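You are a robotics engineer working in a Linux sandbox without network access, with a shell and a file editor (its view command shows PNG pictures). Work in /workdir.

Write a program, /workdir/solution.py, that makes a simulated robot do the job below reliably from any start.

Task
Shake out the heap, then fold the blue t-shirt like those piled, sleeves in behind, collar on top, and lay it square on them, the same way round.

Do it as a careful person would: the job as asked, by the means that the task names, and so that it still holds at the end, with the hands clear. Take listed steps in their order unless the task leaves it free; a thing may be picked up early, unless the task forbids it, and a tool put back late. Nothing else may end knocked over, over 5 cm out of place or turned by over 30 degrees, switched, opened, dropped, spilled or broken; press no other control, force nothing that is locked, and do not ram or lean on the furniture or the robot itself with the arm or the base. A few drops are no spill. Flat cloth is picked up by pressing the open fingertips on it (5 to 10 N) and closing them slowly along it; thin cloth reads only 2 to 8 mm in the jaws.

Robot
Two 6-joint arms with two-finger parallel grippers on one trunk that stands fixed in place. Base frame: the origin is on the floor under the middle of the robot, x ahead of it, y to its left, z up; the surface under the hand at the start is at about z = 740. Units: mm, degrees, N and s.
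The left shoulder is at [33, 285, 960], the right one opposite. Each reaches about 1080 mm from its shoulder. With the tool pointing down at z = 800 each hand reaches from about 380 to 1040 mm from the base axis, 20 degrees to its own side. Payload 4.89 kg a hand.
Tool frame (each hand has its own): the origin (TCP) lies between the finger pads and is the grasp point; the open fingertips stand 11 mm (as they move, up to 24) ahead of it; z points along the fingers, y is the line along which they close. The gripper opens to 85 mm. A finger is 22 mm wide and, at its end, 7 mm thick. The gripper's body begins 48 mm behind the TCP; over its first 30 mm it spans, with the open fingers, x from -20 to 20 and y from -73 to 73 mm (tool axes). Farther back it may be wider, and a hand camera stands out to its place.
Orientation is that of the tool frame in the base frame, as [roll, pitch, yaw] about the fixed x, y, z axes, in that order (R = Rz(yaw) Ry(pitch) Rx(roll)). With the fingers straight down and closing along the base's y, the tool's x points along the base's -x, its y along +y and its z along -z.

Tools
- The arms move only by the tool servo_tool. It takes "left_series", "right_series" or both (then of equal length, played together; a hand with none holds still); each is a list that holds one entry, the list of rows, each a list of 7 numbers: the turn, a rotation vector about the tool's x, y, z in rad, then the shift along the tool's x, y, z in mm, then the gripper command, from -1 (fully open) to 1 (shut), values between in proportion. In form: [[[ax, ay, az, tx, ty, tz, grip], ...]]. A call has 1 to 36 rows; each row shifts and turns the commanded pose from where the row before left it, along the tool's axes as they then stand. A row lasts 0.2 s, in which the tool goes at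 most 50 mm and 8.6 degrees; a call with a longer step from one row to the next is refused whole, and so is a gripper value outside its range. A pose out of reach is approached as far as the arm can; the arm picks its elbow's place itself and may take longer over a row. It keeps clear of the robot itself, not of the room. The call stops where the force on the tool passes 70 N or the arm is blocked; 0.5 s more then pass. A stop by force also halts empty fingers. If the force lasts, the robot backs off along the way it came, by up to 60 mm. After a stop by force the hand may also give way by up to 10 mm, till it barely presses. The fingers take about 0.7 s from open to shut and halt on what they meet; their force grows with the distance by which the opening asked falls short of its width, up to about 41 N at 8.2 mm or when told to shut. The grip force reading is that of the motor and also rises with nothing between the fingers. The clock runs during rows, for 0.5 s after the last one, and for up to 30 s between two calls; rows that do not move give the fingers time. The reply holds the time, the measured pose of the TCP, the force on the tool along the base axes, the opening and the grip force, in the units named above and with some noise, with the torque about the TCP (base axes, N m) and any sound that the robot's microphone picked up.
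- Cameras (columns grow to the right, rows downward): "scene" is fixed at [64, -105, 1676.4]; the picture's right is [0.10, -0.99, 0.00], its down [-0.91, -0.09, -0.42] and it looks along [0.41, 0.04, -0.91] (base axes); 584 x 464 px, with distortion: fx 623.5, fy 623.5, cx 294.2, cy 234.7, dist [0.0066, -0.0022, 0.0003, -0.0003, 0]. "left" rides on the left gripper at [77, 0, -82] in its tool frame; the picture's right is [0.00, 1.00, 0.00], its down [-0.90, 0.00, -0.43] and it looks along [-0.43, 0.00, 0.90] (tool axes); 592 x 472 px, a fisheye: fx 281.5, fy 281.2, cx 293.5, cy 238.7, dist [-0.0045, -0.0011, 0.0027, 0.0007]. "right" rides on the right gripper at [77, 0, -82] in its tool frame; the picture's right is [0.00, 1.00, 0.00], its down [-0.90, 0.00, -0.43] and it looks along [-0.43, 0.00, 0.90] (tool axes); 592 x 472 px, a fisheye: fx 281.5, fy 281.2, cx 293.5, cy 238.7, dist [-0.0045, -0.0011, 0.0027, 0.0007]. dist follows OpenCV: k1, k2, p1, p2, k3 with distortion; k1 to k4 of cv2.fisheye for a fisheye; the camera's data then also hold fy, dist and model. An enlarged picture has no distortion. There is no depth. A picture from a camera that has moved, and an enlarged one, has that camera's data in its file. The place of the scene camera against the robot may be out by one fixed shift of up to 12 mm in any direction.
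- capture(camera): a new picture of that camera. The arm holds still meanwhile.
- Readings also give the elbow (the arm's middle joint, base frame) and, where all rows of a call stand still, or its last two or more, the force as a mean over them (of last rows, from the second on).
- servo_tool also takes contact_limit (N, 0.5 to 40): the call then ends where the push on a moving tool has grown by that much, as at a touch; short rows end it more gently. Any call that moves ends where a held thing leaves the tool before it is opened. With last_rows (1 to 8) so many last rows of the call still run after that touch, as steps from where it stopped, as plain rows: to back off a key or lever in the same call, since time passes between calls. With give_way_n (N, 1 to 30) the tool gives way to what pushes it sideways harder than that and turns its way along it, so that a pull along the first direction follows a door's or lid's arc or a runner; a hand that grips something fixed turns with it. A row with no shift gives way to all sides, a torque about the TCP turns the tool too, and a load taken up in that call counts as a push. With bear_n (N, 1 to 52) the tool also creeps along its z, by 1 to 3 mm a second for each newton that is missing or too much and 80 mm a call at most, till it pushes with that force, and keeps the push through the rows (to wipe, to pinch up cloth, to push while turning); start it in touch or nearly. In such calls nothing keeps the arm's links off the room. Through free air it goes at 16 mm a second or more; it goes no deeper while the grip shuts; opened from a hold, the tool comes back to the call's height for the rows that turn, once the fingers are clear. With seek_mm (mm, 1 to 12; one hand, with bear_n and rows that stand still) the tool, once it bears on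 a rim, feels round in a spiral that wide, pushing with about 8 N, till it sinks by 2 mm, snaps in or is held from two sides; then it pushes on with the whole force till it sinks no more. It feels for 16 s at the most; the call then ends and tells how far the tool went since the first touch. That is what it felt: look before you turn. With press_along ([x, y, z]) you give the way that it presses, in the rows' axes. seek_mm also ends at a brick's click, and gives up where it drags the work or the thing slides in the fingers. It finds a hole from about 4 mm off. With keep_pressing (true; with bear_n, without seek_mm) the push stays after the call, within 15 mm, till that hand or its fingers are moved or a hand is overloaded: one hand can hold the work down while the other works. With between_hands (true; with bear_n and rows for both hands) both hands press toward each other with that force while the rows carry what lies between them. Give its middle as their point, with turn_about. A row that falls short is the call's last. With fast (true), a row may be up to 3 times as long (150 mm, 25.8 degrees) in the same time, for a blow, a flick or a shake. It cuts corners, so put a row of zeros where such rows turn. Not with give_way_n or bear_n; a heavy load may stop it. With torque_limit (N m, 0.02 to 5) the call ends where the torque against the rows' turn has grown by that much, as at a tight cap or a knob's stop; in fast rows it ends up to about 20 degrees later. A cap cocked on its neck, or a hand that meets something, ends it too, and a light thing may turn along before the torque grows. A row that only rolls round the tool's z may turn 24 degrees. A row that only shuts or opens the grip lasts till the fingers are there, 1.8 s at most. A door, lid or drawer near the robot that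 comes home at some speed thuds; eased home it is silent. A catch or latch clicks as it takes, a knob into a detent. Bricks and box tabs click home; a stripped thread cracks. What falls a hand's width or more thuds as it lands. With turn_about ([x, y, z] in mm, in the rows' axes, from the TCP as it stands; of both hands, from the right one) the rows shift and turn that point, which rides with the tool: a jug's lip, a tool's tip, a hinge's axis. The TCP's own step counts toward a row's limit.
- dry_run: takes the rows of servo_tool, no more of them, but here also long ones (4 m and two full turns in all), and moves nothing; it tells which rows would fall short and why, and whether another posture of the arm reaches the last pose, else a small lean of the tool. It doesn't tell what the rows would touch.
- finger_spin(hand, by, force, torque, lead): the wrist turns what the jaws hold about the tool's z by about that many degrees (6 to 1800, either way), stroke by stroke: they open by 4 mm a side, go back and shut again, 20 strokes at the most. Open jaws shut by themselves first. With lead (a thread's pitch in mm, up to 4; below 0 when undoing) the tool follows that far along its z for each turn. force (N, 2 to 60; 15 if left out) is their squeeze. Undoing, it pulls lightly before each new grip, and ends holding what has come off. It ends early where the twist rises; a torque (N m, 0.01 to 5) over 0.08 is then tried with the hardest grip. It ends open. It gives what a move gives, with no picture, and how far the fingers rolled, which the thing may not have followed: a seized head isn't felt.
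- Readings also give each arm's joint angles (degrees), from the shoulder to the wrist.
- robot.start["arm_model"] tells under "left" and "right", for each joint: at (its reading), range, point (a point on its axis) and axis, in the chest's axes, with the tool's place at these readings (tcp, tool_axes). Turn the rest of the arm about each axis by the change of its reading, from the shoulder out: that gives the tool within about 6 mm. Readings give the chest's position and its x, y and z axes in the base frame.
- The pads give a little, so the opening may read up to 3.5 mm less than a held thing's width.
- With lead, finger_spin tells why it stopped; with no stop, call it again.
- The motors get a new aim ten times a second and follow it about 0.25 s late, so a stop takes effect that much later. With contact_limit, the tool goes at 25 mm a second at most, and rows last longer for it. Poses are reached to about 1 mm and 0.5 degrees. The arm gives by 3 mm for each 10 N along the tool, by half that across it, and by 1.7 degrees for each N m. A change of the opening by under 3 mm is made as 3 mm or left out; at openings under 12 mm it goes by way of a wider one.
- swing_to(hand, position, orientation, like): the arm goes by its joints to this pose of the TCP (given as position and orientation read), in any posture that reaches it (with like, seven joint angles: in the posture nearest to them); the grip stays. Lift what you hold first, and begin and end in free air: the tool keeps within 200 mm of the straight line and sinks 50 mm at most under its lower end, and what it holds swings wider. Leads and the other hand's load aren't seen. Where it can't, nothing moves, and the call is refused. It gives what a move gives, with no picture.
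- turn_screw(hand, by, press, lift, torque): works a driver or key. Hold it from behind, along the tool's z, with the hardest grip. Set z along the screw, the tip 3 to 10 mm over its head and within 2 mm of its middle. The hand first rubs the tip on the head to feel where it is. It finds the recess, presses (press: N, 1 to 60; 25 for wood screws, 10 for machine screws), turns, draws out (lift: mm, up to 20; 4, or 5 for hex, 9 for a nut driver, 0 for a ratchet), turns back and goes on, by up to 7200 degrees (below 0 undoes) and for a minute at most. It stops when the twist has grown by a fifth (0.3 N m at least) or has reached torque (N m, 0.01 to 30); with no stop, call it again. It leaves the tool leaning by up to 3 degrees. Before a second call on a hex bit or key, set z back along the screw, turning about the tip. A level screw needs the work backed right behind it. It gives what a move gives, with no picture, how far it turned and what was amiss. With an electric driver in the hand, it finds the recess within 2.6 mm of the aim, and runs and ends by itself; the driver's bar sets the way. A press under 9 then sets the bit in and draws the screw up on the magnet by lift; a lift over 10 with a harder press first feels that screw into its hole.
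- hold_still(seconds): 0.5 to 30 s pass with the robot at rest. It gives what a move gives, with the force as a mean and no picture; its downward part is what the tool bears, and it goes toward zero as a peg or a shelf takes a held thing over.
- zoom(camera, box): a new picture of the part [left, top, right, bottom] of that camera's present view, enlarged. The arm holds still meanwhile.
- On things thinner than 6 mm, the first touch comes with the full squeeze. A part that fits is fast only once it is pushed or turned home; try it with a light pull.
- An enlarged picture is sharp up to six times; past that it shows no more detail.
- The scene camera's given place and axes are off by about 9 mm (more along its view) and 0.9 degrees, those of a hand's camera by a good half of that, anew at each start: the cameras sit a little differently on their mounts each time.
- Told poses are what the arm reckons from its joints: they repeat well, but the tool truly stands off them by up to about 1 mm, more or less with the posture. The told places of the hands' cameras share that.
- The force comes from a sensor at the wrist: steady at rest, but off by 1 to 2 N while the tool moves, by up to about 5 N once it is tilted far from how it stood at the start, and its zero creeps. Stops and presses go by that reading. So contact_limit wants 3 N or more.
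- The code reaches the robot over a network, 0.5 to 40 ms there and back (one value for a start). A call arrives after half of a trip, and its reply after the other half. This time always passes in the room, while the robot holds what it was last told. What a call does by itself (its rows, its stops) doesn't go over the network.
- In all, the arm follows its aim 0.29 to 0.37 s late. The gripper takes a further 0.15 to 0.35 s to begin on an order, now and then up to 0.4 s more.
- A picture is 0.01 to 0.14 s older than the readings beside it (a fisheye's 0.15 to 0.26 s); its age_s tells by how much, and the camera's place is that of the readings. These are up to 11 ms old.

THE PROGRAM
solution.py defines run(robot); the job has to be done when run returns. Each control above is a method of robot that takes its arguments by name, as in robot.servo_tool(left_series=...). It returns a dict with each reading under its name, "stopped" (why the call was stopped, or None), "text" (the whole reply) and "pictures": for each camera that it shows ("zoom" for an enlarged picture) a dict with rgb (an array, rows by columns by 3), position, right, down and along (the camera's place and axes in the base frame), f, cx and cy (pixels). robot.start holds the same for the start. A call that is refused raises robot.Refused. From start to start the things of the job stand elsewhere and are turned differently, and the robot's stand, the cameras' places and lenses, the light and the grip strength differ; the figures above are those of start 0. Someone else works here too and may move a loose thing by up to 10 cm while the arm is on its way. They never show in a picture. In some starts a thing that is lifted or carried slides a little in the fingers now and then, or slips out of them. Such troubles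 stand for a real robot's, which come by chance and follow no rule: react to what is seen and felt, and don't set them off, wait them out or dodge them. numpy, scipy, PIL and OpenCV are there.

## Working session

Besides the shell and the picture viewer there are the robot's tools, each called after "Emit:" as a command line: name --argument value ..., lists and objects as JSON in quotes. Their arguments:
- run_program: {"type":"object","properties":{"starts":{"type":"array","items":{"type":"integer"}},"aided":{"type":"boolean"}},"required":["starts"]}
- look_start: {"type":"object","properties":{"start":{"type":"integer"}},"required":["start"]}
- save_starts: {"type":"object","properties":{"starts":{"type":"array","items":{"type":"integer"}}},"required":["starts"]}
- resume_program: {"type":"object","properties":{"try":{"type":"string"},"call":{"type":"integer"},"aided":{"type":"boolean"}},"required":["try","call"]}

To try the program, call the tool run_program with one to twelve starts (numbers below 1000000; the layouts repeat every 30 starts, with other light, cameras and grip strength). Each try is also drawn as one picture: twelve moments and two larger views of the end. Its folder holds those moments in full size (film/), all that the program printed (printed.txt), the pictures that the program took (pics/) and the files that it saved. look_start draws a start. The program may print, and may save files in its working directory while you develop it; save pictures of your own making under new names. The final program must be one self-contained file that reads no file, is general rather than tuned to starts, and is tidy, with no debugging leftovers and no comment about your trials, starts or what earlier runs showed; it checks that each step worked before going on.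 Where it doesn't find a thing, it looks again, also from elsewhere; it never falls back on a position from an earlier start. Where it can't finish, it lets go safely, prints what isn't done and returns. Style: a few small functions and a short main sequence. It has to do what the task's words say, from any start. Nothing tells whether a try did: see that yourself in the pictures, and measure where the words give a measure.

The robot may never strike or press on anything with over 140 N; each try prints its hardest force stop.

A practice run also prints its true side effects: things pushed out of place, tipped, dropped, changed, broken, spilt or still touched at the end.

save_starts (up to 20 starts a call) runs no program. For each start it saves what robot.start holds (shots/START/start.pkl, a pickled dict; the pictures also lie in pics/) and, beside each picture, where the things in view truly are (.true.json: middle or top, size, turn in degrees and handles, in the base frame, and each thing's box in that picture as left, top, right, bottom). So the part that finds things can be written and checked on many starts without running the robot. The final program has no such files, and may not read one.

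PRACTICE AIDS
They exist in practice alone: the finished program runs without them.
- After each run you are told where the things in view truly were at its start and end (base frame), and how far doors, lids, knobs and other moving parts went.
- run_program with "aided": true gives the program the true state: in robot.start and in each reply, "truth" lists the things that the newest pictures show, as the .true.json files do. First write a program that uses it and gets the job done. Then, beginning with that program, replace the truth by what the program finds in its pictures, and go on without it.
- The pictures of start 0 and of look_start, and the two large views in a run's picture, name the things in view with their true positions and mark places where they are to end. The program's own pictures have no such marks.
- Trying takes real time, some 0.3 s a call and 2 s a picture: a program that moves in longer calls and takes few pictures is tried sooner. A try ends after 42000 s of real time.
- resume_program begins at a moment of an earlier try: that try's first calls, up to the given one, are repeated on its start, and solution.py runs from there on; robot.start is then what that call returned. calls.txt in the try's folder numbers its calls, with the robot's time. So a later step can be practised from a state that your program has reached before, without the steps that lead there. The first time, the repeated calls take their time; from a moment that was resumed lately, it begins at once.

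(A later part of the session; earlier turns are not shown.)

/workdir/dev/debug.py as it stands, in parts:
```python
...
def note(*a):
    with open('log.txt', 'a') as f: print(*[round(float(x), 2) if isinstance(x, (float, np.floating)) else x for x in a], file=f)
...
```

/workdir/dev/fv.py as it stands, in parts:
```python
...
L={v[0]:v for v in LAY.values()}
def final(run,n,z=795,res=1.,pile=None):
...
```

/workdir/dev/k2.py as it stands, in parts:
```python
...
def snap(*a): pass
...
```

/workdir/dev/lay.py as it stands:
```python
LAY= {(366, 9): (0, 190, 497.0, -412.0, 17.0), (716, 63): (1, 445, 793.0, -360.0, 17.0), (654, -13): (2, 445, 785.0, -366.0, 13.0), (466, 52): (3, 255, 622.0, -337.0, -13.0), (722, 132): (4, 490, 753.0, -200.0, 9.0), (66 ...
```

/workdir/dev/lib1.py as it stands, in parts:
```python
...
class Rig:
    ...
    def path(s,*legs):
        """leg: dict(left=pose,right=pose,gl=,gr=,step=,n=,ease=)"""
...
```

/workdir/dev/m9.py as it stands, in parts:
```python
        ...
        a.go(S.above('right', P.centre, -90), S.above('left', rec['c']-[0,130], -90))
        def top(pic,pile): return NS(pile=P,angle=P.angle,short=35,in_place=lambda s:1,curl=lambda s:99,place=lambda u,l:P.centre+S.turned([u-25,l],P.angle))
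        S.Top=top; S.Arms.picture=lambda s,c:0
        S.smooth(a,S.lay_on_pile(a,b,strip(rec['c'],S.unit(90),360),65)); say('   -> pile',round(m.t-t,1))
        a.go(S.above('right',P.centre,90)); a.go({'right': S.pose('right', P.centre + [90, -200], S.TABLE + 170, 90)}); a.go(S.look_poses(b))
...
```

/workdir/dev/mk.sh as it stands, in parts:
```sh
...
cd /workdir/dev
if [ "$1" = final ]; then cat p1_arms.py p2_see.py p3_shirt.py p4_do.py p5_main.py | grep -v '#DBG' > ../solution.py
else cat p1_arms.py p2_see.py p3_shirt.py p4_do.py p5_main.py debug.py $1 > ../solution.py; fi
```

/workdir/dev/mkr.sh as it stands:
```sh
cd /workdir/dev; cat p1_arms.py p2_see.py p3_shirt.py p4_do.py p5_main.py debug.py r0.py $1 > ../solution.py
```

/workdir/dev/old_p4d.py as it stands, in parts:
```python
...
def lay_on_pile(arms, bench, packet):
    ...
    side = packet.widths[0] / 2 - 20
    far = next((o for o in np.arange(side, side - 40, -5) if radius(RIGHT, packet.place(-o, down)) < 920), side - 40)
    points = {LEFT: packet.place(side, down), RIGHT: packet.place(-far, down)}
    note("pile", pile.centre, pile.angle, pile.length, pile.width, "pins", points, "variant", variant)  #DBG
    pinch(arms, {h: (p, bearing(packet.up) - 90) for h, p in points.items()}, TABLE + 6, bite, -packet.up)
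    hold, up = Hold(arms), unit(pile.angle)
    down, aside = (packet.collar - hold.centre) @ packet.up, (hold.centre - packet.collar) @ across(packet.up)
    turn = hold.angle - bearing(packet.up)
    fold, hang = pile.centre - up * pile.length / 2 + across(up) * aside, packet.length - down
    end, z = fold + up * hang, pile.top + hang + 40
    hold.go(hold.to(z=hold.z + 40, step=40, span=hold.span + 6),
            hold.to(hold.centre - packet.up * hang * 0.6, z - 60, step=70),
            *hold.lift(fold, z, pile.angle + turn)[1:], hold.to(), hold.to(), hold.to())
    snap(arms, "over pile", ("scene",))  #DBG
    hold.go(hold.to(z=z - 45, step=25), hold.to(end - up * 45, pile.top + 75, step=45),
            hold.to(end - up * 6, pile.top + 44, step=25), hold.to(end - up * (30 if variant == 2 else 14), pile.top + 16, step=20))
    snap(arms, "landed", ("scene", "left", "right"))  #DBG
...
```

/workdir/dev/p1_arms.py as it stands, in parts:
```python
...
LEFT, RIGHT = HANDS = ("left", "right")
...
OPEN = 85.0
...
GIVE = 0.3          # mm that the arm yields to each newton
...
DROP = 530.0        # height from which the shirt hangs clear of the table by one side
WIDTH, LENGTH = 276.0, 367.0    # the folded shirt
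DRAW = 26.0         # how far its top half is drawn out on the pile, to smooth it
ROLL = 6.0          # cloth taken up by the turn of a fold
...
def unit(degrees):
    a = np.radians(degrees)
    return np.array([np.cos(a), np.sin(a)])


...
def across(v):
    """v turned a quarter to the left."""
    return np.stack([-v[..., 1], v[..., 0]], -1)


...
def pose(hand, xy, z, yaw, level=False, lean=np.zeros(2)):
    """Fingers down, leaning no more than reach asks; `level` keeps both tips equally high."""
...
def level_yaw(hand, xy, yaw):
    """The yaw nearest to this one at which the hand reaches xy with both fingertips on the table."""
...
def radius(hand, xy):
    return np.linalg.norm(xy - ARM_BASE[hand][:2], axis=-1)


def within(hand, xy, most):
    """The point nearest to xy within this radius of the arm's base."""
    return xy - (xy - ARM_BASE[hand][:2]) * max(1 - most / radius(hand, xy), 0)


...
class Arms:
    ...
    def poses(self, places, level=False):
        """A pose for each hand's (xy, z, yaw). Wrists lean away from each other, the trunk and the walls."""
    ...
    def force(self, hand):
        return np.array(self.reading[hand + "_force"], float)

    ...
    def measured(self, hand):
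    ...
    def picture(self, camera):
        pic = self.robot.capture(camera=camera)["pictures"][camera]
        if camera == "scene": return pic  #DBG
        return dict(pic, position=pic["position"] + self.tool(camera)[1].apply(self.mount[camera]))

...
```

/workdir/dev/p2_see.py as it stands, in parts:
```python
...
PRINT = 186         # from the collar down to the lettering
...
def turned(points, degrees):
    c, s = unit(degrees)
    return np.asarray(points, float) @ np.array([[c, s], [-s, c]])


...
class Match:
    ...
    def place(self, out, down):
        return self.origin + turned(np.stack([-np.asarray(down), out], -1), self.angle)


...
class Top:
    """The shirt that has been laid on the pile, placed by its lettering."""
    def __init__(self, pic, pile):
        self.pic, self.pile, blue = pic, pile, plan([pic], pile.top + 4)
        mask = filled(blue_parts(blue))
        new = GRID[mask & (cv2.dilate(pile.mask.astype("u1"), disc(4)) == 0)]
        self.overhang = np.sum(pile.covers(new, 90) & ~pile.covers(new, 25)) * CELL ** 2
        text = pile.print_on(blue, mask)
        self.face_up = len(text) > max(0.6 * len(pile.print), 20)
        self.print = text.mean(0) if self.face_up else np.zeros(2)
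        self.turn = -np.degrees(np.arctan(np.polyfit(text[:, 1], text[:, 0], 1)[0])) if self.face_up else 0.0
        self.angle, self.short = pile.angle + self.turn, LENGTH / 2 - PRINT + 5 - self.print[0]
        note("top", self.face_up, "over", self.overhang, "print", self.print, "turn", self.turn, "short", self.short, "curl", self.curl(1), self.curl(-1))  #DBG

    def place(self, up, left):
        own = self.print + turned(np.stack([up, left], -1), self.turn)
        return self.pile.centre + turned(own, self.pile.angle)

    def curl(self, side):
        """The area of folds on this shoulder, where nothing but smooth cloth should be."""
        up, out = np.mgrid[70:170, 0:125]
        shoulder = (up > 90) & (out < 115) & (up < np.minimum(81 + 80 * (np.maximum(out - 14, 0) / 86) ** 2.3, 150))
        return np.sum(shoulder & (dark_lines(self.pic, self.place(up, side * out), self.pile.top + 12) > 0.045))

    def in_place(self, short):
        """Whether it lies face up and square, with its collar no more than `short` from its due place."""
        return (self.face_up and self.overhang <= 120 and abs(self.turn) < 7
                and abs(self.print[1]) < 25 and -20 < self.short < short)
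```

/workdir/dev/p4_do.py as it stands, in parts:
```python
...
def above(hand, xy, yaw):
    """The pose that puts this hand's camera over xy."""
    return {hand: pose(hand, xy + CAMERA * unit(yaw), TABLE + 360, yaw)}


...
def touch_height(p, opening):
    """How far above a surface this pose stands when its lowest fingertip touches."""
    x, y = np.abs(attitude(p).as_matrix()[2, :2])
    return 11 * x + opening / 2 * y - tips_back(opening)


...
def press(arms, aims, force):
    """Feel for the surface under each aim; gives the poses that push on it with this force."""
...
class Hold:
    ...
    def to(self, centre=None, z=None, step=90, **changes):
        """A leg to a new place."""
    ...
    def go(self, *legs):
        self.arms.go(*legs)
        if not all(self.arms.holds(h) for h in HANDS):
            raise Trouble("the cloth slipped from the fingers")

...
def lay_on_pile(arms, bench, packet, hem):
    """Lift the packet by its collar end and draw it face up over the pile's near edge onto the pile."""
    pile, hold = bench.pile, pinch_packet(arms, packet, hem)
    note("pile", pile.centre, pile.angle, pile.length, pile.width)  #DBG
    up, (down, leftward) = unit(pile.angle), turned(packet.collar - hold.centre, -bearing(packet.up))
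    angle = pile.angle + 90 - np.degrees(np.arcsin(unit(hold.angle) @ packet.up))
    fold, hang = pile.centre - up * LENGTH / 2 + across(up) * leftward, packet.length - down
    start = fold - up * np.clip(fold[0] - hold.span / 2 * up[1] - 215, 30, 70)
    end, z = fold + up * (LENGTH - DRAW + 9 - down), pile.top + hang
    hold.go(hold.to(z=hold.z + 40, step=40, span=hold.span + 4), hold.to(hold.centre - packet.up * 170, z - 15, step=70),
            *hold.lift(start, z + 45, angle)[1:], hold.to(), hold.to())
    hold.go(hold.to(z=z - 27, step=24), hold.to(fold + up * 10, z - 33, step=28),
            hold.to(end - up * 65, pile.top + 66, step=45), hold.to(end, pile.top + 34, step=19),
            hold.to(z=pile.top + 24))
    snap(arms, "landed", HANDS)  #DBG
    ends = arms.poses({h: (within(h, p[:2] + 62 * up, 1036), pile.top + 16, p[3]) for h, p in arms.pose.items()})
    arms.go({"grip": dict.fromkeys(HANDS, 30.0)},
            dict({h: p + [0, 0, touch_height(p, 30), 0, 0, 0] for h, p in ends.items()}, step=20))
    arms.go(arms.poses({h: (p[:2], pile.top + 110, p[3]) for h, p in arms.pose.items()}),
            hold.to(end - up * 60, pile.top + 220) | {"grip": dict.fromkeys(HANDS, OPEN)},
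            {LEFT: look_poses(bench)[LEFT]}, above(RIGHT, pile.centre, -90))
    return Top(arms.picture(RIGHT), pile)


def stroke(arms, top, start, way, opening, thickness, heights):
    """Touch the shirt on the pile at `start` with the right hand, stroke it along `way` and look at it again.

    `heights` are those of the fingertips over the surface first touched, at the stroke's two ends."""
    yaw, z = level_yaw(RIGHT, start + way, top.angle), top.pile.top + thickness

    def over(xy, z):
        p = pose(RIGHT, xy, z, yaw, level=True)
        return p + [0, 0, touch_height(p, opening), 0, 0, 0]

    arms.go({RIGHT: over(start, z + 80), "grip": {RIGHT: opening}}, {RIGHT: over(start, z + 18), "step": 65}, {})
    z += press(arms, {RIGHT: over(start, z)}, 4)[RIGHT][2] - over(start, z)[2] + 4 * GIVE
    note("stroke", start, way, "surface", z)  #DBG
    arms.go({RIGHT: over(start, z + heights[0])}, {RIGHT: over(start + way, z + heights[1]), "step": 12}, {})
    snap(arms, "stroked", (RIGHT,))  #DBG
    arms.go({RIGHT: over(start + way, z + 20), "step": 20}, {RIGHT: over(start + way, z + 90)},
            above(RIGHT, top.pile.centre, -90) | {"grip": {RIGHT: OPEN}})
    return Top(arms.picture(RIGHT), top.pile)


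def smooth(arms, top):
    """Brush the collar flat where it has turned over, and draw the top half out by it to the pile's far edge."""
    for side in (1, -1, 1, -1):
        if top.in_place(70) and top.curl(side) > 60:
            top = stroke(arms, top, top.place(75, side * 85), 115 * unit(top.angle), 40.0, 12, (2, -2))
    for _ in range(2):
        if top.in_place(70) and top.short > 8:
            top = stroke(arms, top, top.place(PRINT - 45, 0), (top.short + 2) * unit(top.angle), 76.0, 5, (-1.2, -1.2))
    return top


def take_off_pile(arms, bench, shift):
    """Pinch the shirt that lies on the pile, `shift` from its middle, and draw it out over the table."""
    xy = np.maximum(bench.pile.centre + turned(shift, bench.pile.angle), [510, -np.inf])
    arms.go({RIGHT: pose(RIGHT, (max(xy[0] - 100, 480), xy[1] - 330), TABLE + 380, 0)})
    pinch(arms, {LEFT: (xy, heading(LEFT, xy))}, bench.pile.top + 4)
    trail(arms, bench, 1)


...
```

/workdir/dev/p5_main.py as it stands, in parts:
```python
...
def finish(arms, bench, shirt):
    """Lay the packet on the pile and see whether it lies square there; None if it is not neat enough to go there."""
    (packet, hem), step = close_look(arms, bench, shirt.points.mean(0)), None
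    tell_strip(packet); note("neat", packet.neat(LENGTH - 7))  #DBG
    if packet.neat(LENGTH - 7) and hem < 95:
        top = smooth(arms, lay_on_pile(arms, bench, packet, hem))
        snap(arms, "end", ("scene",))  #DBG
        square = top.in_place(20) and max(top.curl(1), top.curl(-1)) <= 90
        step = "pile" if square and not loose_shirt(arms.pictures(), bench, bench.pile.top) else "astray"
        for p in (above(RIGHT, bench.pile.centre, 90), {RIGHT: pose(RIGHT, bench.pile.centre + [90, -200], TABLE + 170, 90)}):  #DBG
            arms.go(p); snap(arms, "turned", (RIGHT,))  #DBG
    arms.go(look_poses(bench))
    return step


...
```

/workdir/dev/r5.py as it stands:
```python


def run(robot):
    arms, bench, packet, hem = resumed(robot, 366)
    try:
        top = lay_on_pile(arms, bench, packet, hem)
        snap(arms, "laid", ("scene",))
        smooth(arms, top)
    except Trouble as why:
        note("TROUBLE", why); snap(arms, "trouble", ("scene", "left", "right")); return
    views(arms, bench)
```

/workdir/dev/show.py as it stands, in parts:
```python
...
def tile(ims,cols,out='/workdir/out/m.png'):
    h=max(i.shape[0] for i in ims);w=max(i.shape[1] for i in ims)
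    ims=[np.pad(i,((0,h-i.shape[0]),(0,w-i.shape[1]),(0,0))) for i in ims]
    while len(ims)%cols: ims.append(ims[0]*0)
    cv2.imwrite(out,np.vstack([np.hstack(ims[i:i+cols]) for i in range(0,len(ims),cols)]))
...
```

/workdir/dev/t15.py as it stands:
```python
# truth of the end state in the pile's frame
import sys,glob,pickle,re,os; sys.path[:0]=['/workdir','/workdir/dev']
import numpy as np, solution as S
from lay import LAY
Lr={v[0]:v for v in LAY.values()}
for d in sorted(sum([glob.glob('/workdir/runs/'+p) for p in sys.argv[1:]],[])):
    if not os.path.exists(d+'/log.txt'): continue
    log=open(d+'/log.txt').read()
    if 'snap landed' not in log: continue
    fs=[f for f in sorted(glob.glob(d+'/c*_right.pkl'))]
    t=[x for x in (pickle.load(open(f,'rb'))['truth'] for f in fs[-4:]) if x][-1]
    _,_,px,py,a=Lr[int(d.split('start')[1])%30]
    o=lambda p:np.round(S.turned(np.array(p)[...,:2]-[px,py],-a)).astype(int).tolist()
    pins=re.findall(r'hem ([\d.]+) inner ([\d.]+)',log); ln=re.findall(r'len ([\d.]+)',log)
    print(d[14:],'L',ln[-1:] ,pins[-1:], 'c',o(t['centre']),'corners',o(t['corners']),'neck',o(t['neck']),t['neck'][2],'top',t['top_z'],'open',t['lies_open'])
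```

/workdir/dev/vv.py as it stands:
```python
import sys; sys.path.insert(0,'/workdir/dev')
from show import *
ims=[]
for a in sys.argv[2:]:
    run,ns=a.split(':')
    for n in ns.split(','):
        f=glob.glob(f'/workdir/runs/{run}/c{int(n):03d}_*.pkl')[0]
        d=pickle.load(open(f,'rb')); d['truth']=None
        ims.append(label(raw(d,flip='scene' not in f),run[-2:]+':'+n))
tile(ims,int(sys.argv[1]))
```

```bash
cd /workdir; cut -c1-200 runs/032_start42/log.txt; ls runs/032_start42; python dev/t15.py '032*'
```

```text
#1 rows 10 t=162.4 (+2.6) real 121 |l [641 228 784] F[-1.2 -1.2  2. ] w4.0 |r [418 229 783] F[1.5 0.5 1. ] w6.0 
#2 rows 8 t=165.2 (+2.8) real 106 |l [640 264 856] F[ 0.2  0.4 -0.1] w30.0 |r [422  40 963] F[-0.1  0.5 -0.8] w30.0 
#3 rows 12 t=168.2 (+3.0) real 10 |l [ 528  120 1123] F[-0.3  0.4 -0.5] w30.0 |r [ 718 -390 1125] F[-0.8  0.7 -0.7] w30.0 
#4 cap right [[570, 269, 746], [485, 261, 749], [614, 189, 748], [455, 182, 752]] [533.0, 307.0, 742.0] 0.27
#5 cap left
hem [48 46]
strip [528.8 323.3] 91.0 len 361.69 w [268.3 287.5] bulge 3.8 skew 0.67 letters 0
pins {'left': array([639.6, 286.2]), 'right': array([419.3, 282.4])} hem 52.39 inner 72 bite 66
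#6 rows 4 t=170.9 (+2.7) real 5 |l [ 679  325 1014] F[-0.8  0.2 -0.6] w30.0 
#7 rows 12 t=174.8 (+3.9) real 56 |l [642 288 784] F[-0.7 -0.5  0.6] w66.0 |r [416 282 786] F[-0.3  0.9 -0.8] w66.0 
#8 rows 3 t=176.0 (+1.2) real 49 |l [641 289 762] F[-0.2  0.4  4.9] w66.4 |r [418 285 762] F[-1.2  1.2  6.8] w66.8 
press left 735.5 4.3 right 735.5 7.6
#9 rows 13 t=179.8 (+3.8) real 207 |l [642 259 771] F[-0.2  3.  11.5] w8.8 |r [419 256 772] F[1.7 4.3 9.3] w8.0 
snap pinched
#10 cap left
#11 cap right [[573, 253, 761], [485, 254, 758], [614, 191, 749], [457, 185, 752]] [534.0, 276.0, 755.0] 0.24
pile [ 716.3 -311.9] -5.99 357.73 281.4
#12 rows 14 t=183.3 (+3.5) real 159 |l [ 476 -174 1140] F[ 0.2 -1.  -0.7] w8.0 |r [ 452 -398 1142] F[-0.3  1.9 -0.5] w7.2 
#13 rows 18 t=187.5 (+4.2) real 196 |l [ 814 -201  832] F[-0.1 -2.1  1.8] w8.0 |r [ 799 -433  834] F[-0.2  1.8  1.8] w7.6 
snap landed
#14 cap left
#15 cap right [[818, -269, 831], [812, -369, 811], [713, -243, 802], [718, -377, 797]] [793.0, -313.0, 820.0] 0.24
#16 rows 5 t=189.9 (+2.4) real 99 |l [ 869 -204  829] F[ 0.2 -1.2  0.9] w30.0 |r [ 860 -440  823] F[-0.3  1.   0. ] w30.4 
#17 rows 23 t=195.1 (+5.2) real 43 |l [ 692  455 1105] F[-0.5 -0.4  0.1] w85.2 |r [ 717 -389 1124] F[ 0.6  0.6 -0.9] w85.2 
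#18 cap right [[852, -282, 797], [825, -369, 797], [714, -243, 804], [719, -377, 797]] [865.0, -322.0, 795.0] 0.27
top True over 0.0 print [-13.6   1. ] turn -0.86 short 16.1 curl 0 0
snap laid
#19 cap scene
#20 rows 7 t=197.2 (+2.1) real 15 |r [ 842 -325  821] F[0.3 0.5 0.1] w76.5 
#21 rows 3 t=198.4 (+1.2) real 36 |r [ 844 -326  807] F[-2.   1.8  7.4] w77.2 
press right 778.2 7.3
stroke [ 842.9 -326.2] [18.  -2.2] surface 790.39
#22 rows 4 t=199.8 (+1.4) real 49 |r [ 860 -328  804] F[-4.1  3.  10.1] w78.0 
snap stroked
#23 cap right [[857, -284, 790], [826, -369, 794], [716, -244, 805], [719, -377, 797]] [876.0, -330.0, 792.0] 0.27
#24 rows 7 t=201.9 (+2.1) real 38 |r [ 717 -390 1119] F[-0.1  1.2 -1.2] w85.2 
#25 cap right [[855, -284, 797], [825, -369, 796], [715, -244, 804], [719, -377, 797]] [874.0, -327.0, 789.0] 0.27
top True over 0.0 print [-15.4  -1.6] turn -0.17 short 17.85 curl 0 0
#26 rows 7 t=204.0 (+2.1) real 13 |r [ 840 -325  822] F[ 0.4  1.1 -0.5] w76.5 
#27 rows 3 t=205.2 (+1.2) real 29 |r [ 841 -327  806] F[-1.4  1.9  9. ] w77.5 
press right 778.2 9.5
#28 rows 3 t=206.4 (+1.2) real 53 |r [ 841 -327  806] F[-1.6  0.9 12.2] w78.4 
press right 779.9 12.7
#29 rows 3 t=207.6 (+1.2) real 46 |r [ 841 -327  806] F[-0.9  1.6 11.5] w78.0 
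press right 782.5 12.0
#30 rows 3 t=208.8 (+1.2) real 50 |r [ 841 -327  807] F[-0.1  2.5  7.2] w77.5 
press right 784.9 7.7
stroke [ 841.1 -327. ] [19.7 -2.1] surface 797.17
#31 rows 4 t=210.2 (+1.4) real 63 |r [ 859 -329  808] F[-2.6  0.8  1.3] w76.5 
snap stroked
#32 cap right [[856, -285, 791], [827, -369, 793], [716, -244, 805], [719, -377, 797]] [883.0, -329.0, 789.0] 0.27
#33 rows 7 t=212.3 (+2.1) real 38 |r [ 716 -387 1123] F[-0.3  0.9 -0.5] w85.2 
#34 cap right [[854, -284, 797], [826, -369, 796], [716, -244, 805], [719, -377, 797]] [880.0, -328.0, 789.0] 0.27
top True over 0.0 print [-8.7 -3.2] turn 0.49 short 11.22 curl 0 0
snap end
#35 cap scene
#36 cap right [[854, -284, 797], [826, -369, 796], [716, -244, 805], [719, -377, 797]] [880.0, -328.0, 789.0] 0.27
#37 rows 10 t=215.1 (+2.8) real 8 |r [ 718 -235 1124] F[ 0.   0.8 -0.7] w85.2 
snap turned
#38 cap right [[854, -284, 797], [826, -369, 796], [716, -244, 805], [719, -377, 797]] [880.0, -328.0, 789.0] 0.27
#39 rows 4 t=217.3 (+2.2) real 5 |r [ 804 -511  934] F[ 0.   1.4 -0.7] w85.2 
snap turned
#40 cap right [[854, -284, 797], [826, -369, 796], [716, -244, 805], [719, -377, 797]] [880.0, -328.0, 789.0] 0.27
c004_right.pkl
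c005_left.pkl
c010_left.pkl
c011_right.pkl
c014_left.pkl
c015_right.pkl
c018_right.pkl
c019_scene.pkl
c023_right.pkl
c025_right.pkl
c032_right.pkl
c034_right.pkl
c035_scene.pkl
c036_right.pkl
c038_right.pkl
c040_right.pkl
calls.txt
film
film.png
log.txt
pics
printed.txt
solution.py
texts.txt
032_start42 L ['361.69'] [('52.39', '72')] c [-23, 3] corners [[-168, -131], [139, -128], [145, 129], [-171, 138]] neck [162, 1] 789.0 top 826.0 open 0.27
```

```bash
cd /workdir; cat dev/fv.py; python dev/fv.py 032_start42:18:797 032_start42:25:797 032_start42:34:797; cp out/m.png out/a.png; python dev/vv.py 3 032_start42:23,32,40
```

```text
# final view: packet in the pile's true frame.  fv.py run:n ...
import sys; sys.path.insert(0,'/workdir/dev')
from show import *
from lay import LAY
L={v[0]:v for v in LAY.values()}
def final(run,n,z=795,res=1.,pile=None):
    d=pickle.load(open(glob.glob(f'/workdir/runs/{run}/c{int(n):03d}_*.pkl')[0],'rb'))
    _,_,px,py,ang=L[int(run.split('start')[1])%30]
    if pile: px,py,ang=pile
    a=np.radians(ang); up=np.array([np.cos(a),np.sin(a)]); lf=np.array([-up[1],up[0]])
    U,V=np.meshgrid(np.arange(230,-230,-res),np.arange(200,-200,-res),indexing='ij')
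    P=np.dstack([px+U*up[0]+V*lf[0],py+U*up[1]+V*lf[1],0*U+z])
    u,v,_=project(d['pic'],P)
    im=cv2.remap(d['pic']['rgb'][:,:,::-1].copy(),u.astype('f4'),v.astype('f4'),cv2.INTER_CUBIC)
    f=lambda a,b:(int((200-b)/res),int((230-a)/res))
    cv2.rectangle(im,f(186,143),f(-186,-143),(0,255,255),1)
    fn=lambda p:f((p[:2]-[px,py])@up,(p[:2]-[px,py])@lf)
    return label(marks(im,d,fn),run+':'+str(n))
if __name__=='__main__':
    tile([final(*a.split(':')[:2],*map(float,a.split(':')[2:])) for a in sys.argv[1:]],min(4,len(sys.argv)-1))
```

View /workdir/out/a.png

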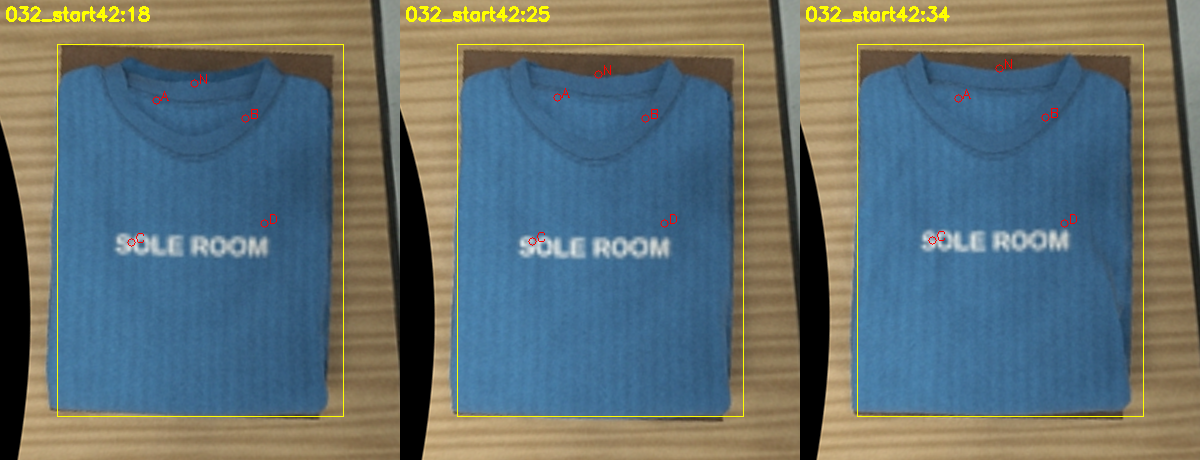

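View /workdir/out/m.png

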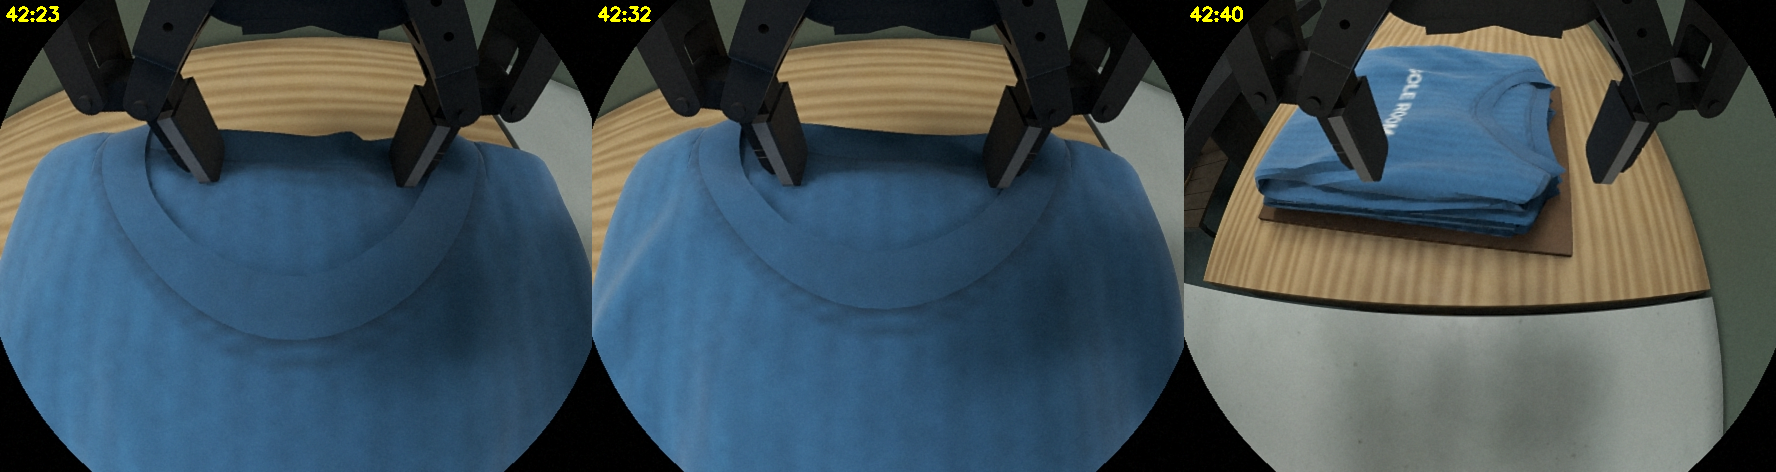

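```bash
cd /workdir; grep -h "^topped" runs/03[01]*/log.txt; python - <<'E'
import sys; sys.path[:0]=['/workdir','/workdir/dev']
import numpy as np, solution as S
from lay import LAY
out=[]
for k,v in LAY.items():
    s,_,px,py,a=v
    out.append((s,[round(S.radius('left',np.array([px,py])+S.turned([u,112],a))) for u in (90,150,175)],round(S.radius('right',np.array([px,py])+S.turned([175,0],a)))))
for o in sorted(out,key=lambda o:-o[1][0])[:16]: print(o)
E
```

```text
topped over 0.0 print 797 721 [-5.4 -0.2] [ 0.6 -1.5]
topped over 0.0 print 760 727 [-6.  -0.3] [-0.5 -6.5]
topped over 0.0 print 799 688 [-5.6  0.2] [-17.2 -23.9]
topped over 0.0 print 783 698 [-6.  -0.2] [-7.3 -9.2]
topped over 4.0 print 750 660 [-6.  -0.5] [1.1 1.4]
topped over 2404.0 print 770 682 [-5.   0.2] [17.1 -9.9]
topped over 0.0 print 802 699 [-4.8  0.1] [ 9.7 -1.9]
topped over 264.0 print 783 697 [-6.4  0.7] [ 15.1 -19.7]
topped over 0.0 print 794 715 [-5.6 -0. ] [ 7.1 -1.4]
(2, [1025, 1063, 1079], 900)
(1, [1018, 1052, 1067], 907)
(15, [1003, 1033, 1046], 654)
(16, [996, 1033, 1050], 859)
(12, [987, 1038, 1059], 838)
(6, [980, 1019, 1035], 830)
(19, [976, 1026, 1047], 770)
(23, [970, 1020, 1041], 772)
(28, [963, 1013, 1034], 658)
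(20, [961, 997, 1013], 747)
(26, [956, 989, 1004], 556)
(3, [950, 1001, 1023], 734)
(14, [946, 1000, 1023], 982)
(27, [938, 980, 999], 655)
(18, [936, 975, 992], 636)
(25, [927, 962, 978], 800)
```

```bash
cd /workdir/dev; python - <<'E'
def sub(f,a,b):
    s=open(f).read(); assert s.count(a)==1,(f,a,s.count(a)); open(f,'w').write(s.replace(a,b))
sub('p1_arms.py','276.0, 367.0','276.0, 374.0'); sub('p1_arms.py','DRAW = 26.0 ','DRAW = 20.0 ')
sub('p2_see.py','pile.angle + self.turn, LENGTH / 2 - PRINT + 5 - self.print[0]','pile.angle + self.turn, pile.length / 2 + 7 - PRINT - self.print[0]')
sub('p4_do.py','pile.centre - up * LENGTH / 2 + across(up)','pile.centre - up * pile.length / 2 + across(up)')
sub('p4_do.py','fold + up * (LENGTH - DRAW + 9 - down)','fold + up * (pile.length - DRAW - down)')
sub('p4_do.py','hold.to(z=z - 27, step=24), hold.to(fold + up * 10, z - 33, step=28)','hold.to(z=z - 35, step=27), hold.to(fold + up * 10, z - 41, step=28)')
sub('p4_do.py','''    ends = arms.poses({h: (within(h, p[:2] + 62 * up, 1036), pile.top + 16, p[3]) for h, p in arms.pose.items()})
''','''    sweep = up * (2 * down - 8)
    ends = arms.poses({h: (within(h, p[:2] + sweep, 1036), pile.top + 16, p[3]) for h, p in arms.pose.items()})
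''')
s=open('p4_do.py').read()
a=s.index('def stroke('); b=s.index('def take_off_pile(')
s=s[:a]+'''def stroke(arms, top, start, way, opening, depth):
    """Touch the shirt on the pile at `start` with the right hand, stroke it along `way` and look at it again.

    The fingertips run `depth` under the surface that they have felt."""
    yaw, z = level_yaw(RIGHT, start + way[:2], top.angle), top.pile.top + 9

    def over(shift):
        p = pose(RIGHT, start + shift[:2], z + shift[2], yaw, level=True)
        return p + [0, 0, touch_height(p, opening), 0, 0, 0]

    arms.go({RIGHT: over([0, 0, 90]), "grip": {RIGHT: opening}}, {RIGHT: over([0, 0, 18]), "step": 65}, {})
    rest, first = arms.force(RIGHT)[2], over([0, 0, 0])
    press(arms, {RIGHT: first}, 7)
    rise = arms.measured(RIGHT)[2] - first[2] + 1.5 * GIVE * (arms.force(RIGHT)[2] - rest) - depth
    note("stroke", start, way, "z", z + rise)  #DBG
    arms.go({RIGHT: over([0, 0, rise])}, {RIGHT: over(way + [0, 0, rise]), "step": 12}, {})
    snap(arms, "stroked", (RIGHT,))  #DBG
    arms.go({RIGHT: over(way + [0, 0, 25]), "step": 20}, {RIGHT: over(way + [0, 0, 90])},
            above(RIGHT, top.pile.centre, -90) | {"grip": {RIGHT: OPEN}})
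    return Top(arms.picture(RIGHT), top.pile)


def smooth(arms, top, hem):
    """Brush the collar flat where it has turned over, and draw the top half out by it to the pile's far edge."""
    for side in (1, -1, 1, -1):
        if top.in_place(60) and top.curl(side) > 60:
            top = stroke(arms, top, top.place(75, side * 85), np.r_[115 * unit(top.angle), -4], 40.0, -2)
    for slack in (9, 3):
        if top.in_place(60) and top.short > 16 - slack:
            start = top.place(PRINT - np.clip(hem - 10, 40, 62), 0)
            top = stroke(arms, top, start, np.r_[(top.short + slack) * unit(top.angle), 0], 84.0, 2)
    return top


'''+s[b:]
open('p4_do.py','w').write(s)
sub('p5_main.py','lay_on_pile(arms, bench, packet, hem))','lay_on_pile(arms, bench, packet, hem), hem)')
sub('r5.py','smooth(arms, top)','smooth(arms, top, hem)'); sub('r5.py','366','376')
sub('m9.py','360),65))','366),75),75)')
sub('m9.py','pile=P,angle=P.angle,short=35','pile=P,angle=P.angle,short=25')
E
cd ..; sh dev/mk.sh; sh dev/mall.sh f; sh dev/mkr.sh r5.py; python -c "import solution"
```

```text
== 0 248.0 894.0 566.0 -227
    !!! ['lay_on_pile'] {'near': (16, (48, 7, 8))}
    !!! ['lay_on_pile'] {'near': (2, (44, 7, 8))}
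== 14 444.0 1150.0 804.0 27
    !!! ['lay_on_pile', 'pinch_packet', 'pinch', 'pinch', '<lambda>'] {'near': (0, (49, 8, 2))}
    !!! ['lay_on_pile', 'pinch_packet', 'pinch', 'pinch'] {'near': (9, (40, 8, 2))}
== 24 240.0 902.0 474.0 -255
    !!! ['lay_on_pile'] {'near': (14, (46, 7, 8))}
    !!! ['lay_on_pile'] {'near': (2, (36, 7, 8))}
== 26 270.0 888.0 468.0 -358
    !!! ['lay_on_pile'] {'near': (2, (34, 7, 8))}
```

Emit:
resume_program --try "021_start42" --call 81 --aided true

```text
start 42: the program ran to its end; ended at 200 s after 25 calls; force stops 0; side effects: none; picture: runs/033_start42/film.png
truly, at the start (base frame, mm): blue works t-shirt middle [628.0, 112.0, 786.0], its own corners (two of the hem, then the upper outer ends) [[734.0, 109.0, 742.0], [698.0, 114.0, 741.0], [703.0, 185.0, 770.0], [707.0, 171.0, 744.0]], the middle of its top edge [565.0, 110.0, 819.0], 13% lying open; folded blue t-shirt middle [719.0, -312.0, 777.0], turned -96.0 degrees; folded blue t-shirt middle [735.0, -315.0, 757.0], turned -98.0 degrees; shirt board middle [715.0, -307.0, 744.0], turned -97.0 degrees
truly, at the end (base frame, mm): blue works t-shirt middle [675.0, -305.0, 798.0], its own corners (two of the hem, then the upper outer ends) [[819.0, -283.0, 797.0], [798.0, -357.0, 795.0], [730.0, -230.0, 801.0], [711.0, -382.0, 797.0]], the middle of its top edge [849.0, -320.0, 789.0], 27% lying open; folded blue t-shirt middle [719.0, -312.0, 777.0], turned -96.0 degrees; folded blue t-shirt middle [735.0, -315.0, 757.0], turned -98.0 degrees; shirt board middle [715.0, -307.0, 744.0], turned -97.0 degrees
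```

```bash
cd /workdir; cut -c1-200 runs/033_start42/log.txt; python dev/t15.py '033*'
```

```text
#1 rows 9 t=162.2 (+2.4) real 117 |l [641 208 784] F[-1.3 -1.   1.4] w4.0 |r [418 210 783] F[0.7 0.4 0.6] w6.0 
#2 rows 8 t=165.0 (+2.8) real 116 |l [640 244 856] F[-0.3  0.  -0.3] w30.0 |r [422  20 963] F[-0.2  1.  -1.4] w30.0 
#3 rows 12 t=168.0 (+3.0) real 8 |l [ 528  121 1124] F[ 0.   0.2 -0.5] w30.0 |r [ 717 -390 1125] F[ 0.1  0.1 -0.9] w30.0 
#4 cap right [[570, 251, 749], [488, 242, 750], [614, 190, 747], [456, 184, 751]] [532.0, 308.0, 742.0] 0.28
#5 cap left
hem [81 72]
strip [525.7 325.4] 92.0 len 372.23 w [270.  279.9] bulge 10.52 skew 2.03 letters 0
pins {'left': array([638.4, 278.3]), 'right': array([416.5, 270.6])} hem 81 inner 93 bite 84
#6 rows 4 t=169.9 (+1.9) real 5 |l [ 678  317 1013] F[-0.5 -0.4  0.3] w30.0 
#7 rows 12 t=172.9 (+3.0) real 23 |l [640 280 784] F[ 0.1 -0.3  0.4] w84.4 |r [418 272 787] F[-0.3  1.7 -0.4] w84.4 
#8 rows 3 t=174.1 (+1.2) real 51 |l [641 280 756] F[-0.9  0.3  4.3] w85.2 |r [415 273 755] F[-0.7  0.9  3.5] w85.2 
press left 729.8 3.9 right 729.8 3.9
#9 rows 16 t=178.5 (+4.4) real 202 |l [641 242 771] F[ 0.1  3.8 12.1] w9.2 |r [417 234 770] F[1.5 4.2 7.8] w8.4 
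snap pinched
#10 cap left
#11 cap right [[571, 244, 760], [485, 238, 756], [611, 192, 747], [457, 185, 751]] [530.0, 259.0, 757.0] 0.23
pile [ 716.8 -311.7] -5.96 357.96 281.36
#12 rows 14 t=182.0 (+3.5) real 169 |l [ 480 -176 1126] F[ 0.  -0.4 -0.2] w8.0 |r [ 460 -400 1131] F[-0.5  1.4 -1.5] w8.0 
#13 rows 17 t=186.1 (+4.1) real 188 |l [ 788 -200  833] F[-0.4 -1.   2.5] w8.4 |r [ 771 -430  832] F[-0.1  1.5  1. ] w8.0 
snap landed
#14 cap left
#15 cap right [[784, -273, 827], [786, -360, 812], [731, -231, 800], [711, -382, 797]] [760.0, -312.0, 823.0] 0.22
#16 rows 10 t=189.3 (+3.2) real 124 |l [ 893 -172  829] F[ 0.1 -1.2  0.3] w30.4 |r [ 947 -450  824] F[-0.2  1.4  0.1] w30.0 
#17 rows 24 t=194.8 (+5.5) real 14 |l [ 690  456 1102] F[-0.5  0.1  0.3] w85.2 |r [ 715 -387 1122] F[ 0.1  0.9 -0.3] w85.2 
#18 cap right [[819, -283, 797], [798, -357, 795], [730, -230, 801], [711, -382, 797]] [849.0, -320.0, 789.0] 0.27
top True over 616.0 print [-35.9  -0.3] turn 1.2 short 35.85 curl 0 0
snap laid
#19 cap scene
snap end
#20 cap scene
#21 cap right [[819, -283, 797], [798, -357, 795], [730, -230, 801], [711, -382, 797]] [849.0, -320.0, 789.0] 0.27
#22 rows 10 t=197.6 (+2.8) real 5 |r [ 716 -235 1124] F[ 0.4  0.8 -0.5] w85.2 
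snap turned
#23 cap right [[819, -283, 797], [798, -357, 795], [730, -230, 801], [711, -382, 797]] [849.0, -320.0, 789.0] 0.27
#24 rows 4 t=199.9 (+2.3) real 6 |r [ 806 -509  934] F[-0.4  0.8 -0.5] w85.2 
snap turned
#25 cap right [[819, -283, 797], [798, -357, 795], [730, -230, 801], [711, -382, 797]] [849.0, -320.0, 789.0] 0.27
033_start42 L ['372.23'] [('81', '93')] c [-44, 2] corners [[-196, -138], [119, -118], [123, 131], [-198, 133]] neck [130, 6] 789.0 top 824.0 open 0.27
```

```bash
cd /workdir/dev; python - <<'E'
def sub(f,a,b):
    s=open(f).read(); assert s.count(a)==1,(f,a,s.count(a)); open(f,'w').write(s.replace(a,b))
sub('p1_arms.py','DRAW = 20.0         # how far its top half is drawn out on the pile, to smooth it\n','')
sub('p4_do.py','''    end, z = fold + up * (pile.length - DRAW - down), pile.top + hang
''','''    short = np.clip(1.5 * (LENGTH - packet.length), 0, 20)
    end, z = fold + up * (pile.length - short - down), pile.top + hang
''')
sub('p4_do.py','''    """Lift the packet by its collar end and draw it face up over the pile's near edge onto the pile."""''','''    """Lift the packet by its collar end and draw it face up over the pile's near edge onto the pile.

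    A short packet stops short of the far edge, so that its top half can be drawn out afterwards."""''')
sub('p4_do.py','hold.to(z=z - 35, step=27), hold.to(fold + up * 10, z - 41, step=28)','hold.to(z=z - 27, step=25), hold.to(fold + up * 10, z - 33, step=28)')
sub('p4_do.py','''    sweep = up * (2 * down - 8)
    ends = arms.poses({h: (within(h, p[:2] + sweep, 1036), pile.top + 16, p[3]) for h, p in arms.pose.items()})
''','''    ends = arms.poses({h: (within(h, p[:2] + up * (down + 20), 1036), pile.top + 16, p[3]) for h, p in arms.pose.items()})
''')
sub('p2_see.py','''        return (self.face_up and self.overhang <= 120 and abs(self.turn) < 7
                and abs(self.print[1]) < 25 and -20 < self.short < short)
''','''        return self.face_up and abs(self.turn) < 7 and abs(self.print[1]) < 25 and -22 < self.short < short

    def neat(self):
        return self.in_place(22) and self.overhang < 200 and max(self.curl(1), self.curl(-1)) < 90
''')
sub('p5_main.py','''        square = top.in_place(20) and max(top.curl(1), top.curl(-1)) <= 90
        step = "pile" if square and''','''        step = "pile" if top.neat() and''')
sub('r5.py','376','370')
E
cd ..; python dev/fv.py 033_start42:18:797; cp out/m.png out/a.png; python dev/vv.py 3 033_start42:14,15,25; sh dev/mkr.sh r5.py; python -c "import solution"
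```

```text
(no output)
```

View /workdir/out/m.png

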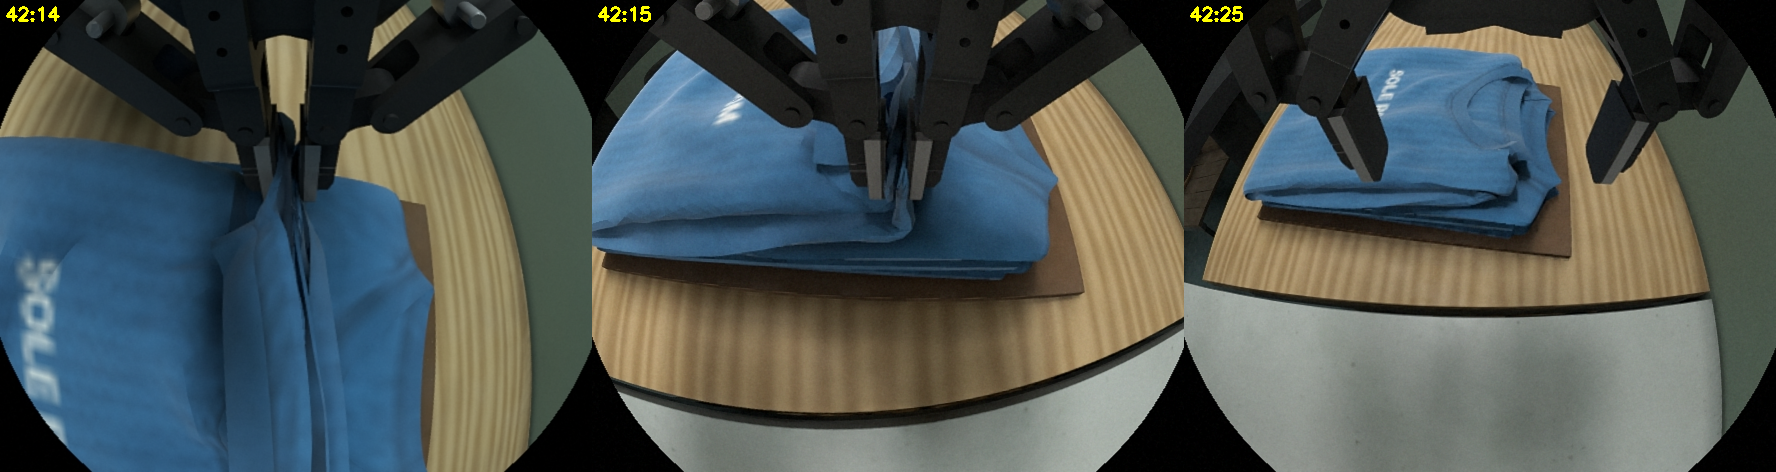

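```bash
cd /workdir; python - <<'E'
import sys; sys.path[:0]=['/workdir','/workdir/dev']
import numpy as np, cv2, looks as L
from fv import final
from show import tile
a=final('033_start42',18,797,0.55); p=L.pic('033_start42',25)['pic']['rgb'][:,:,::-1][30:270,220:460]
tile([a,cv2.resize(p,(a.shape[1],a.shape[0]),interpolation=cv2.INTER_CUBIC)],2)
E
```

```text
(no output)
```

View /workdir/out/m.png

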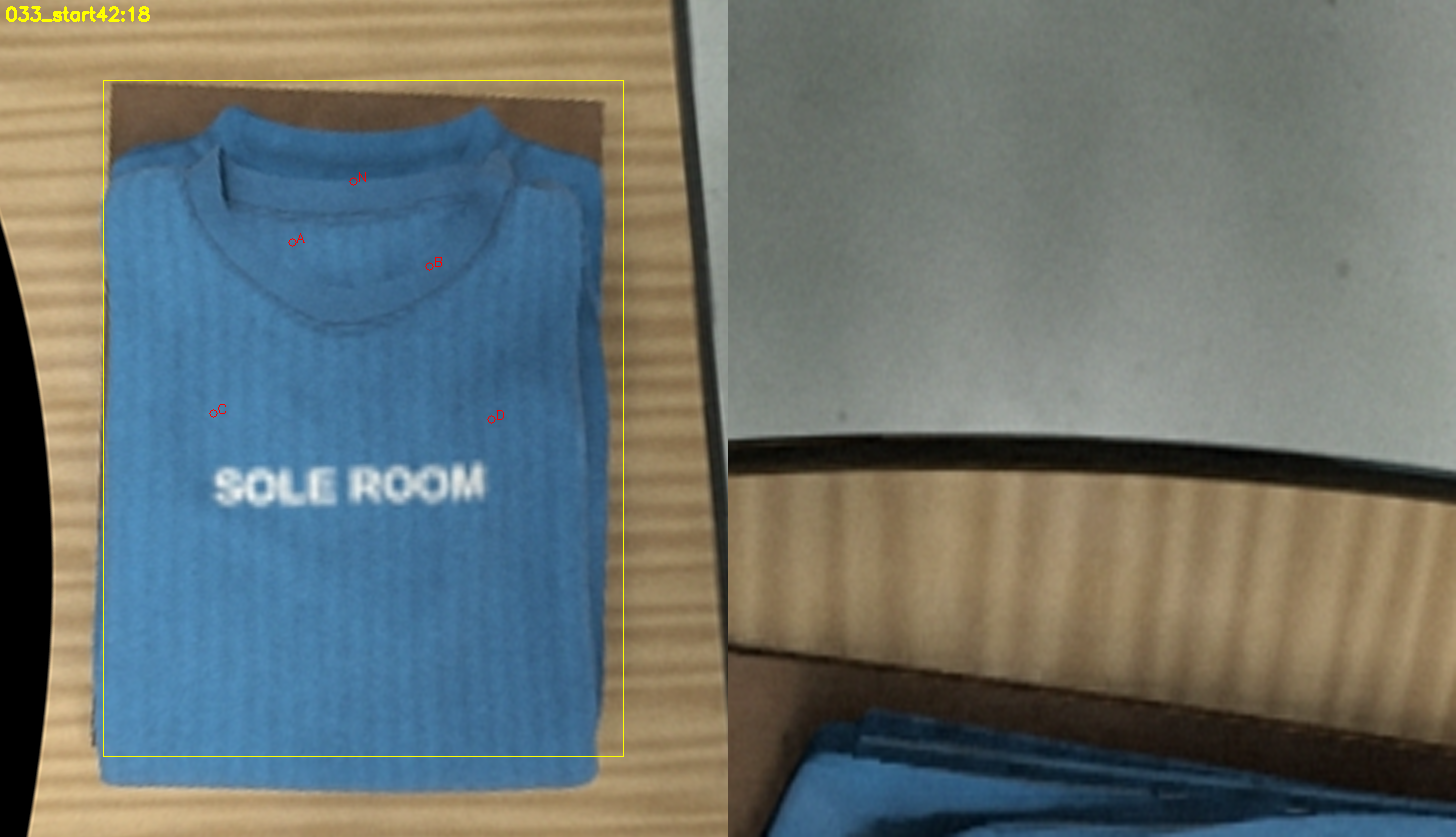

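Emit:
resume_program --try "021_start42" --call 81 --aided true

```text
start 42: the program ran to its end; ended at 208 s after 31 calls; force stops 0; side effects: none; picture: runs/034_start42/film.png
truly, at the start (base frame, mm): blue works t-shirt middle [628.0, 112.0, 786.0], its own corners (two of the hem, then the upper outer ends) [[734.0, 109.0, 742.0], [698.0, 114.0, 741.0], [703.0, 185.0, 770.0], [707.0, 171.0, 744.0]], the middle of its top edge [565.0, 110.0, 819.0], 13% lying open; folded blue t-shirt middle [719.0, -312.0, 777.0], turned -96.0 degrees; folded blue t-shirt middle [735.0, -315.0, 757.0], turned -98.0 degrees; shirt board middle [715.0, -307.0, 744.0], turned -97.0 degrees
truly, at the end (base frame, mm): blue works t-shirt middle [692.0, -310.0, 799.0], its own corners (two of the hem, then the upper outer ends) [[846.0, -286.0, 797.0], [815.0, -361.0, 798.0], [735.0, -238.0, 807.0], [721.0, -383.0, 797.0]], the middle of its top edge [871.0, -332.0, 790.0], 27% lying open; folded blue t-shirt middle [719.0, -312.0, 777.0], turned -96.0 degrees; folded blue t-shirt middle [735.0, -315.0, 757.0], turned -98.0 degrees; shirt board middle [715.0, -307.0, 744.0], turned -97.0 degrees
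```

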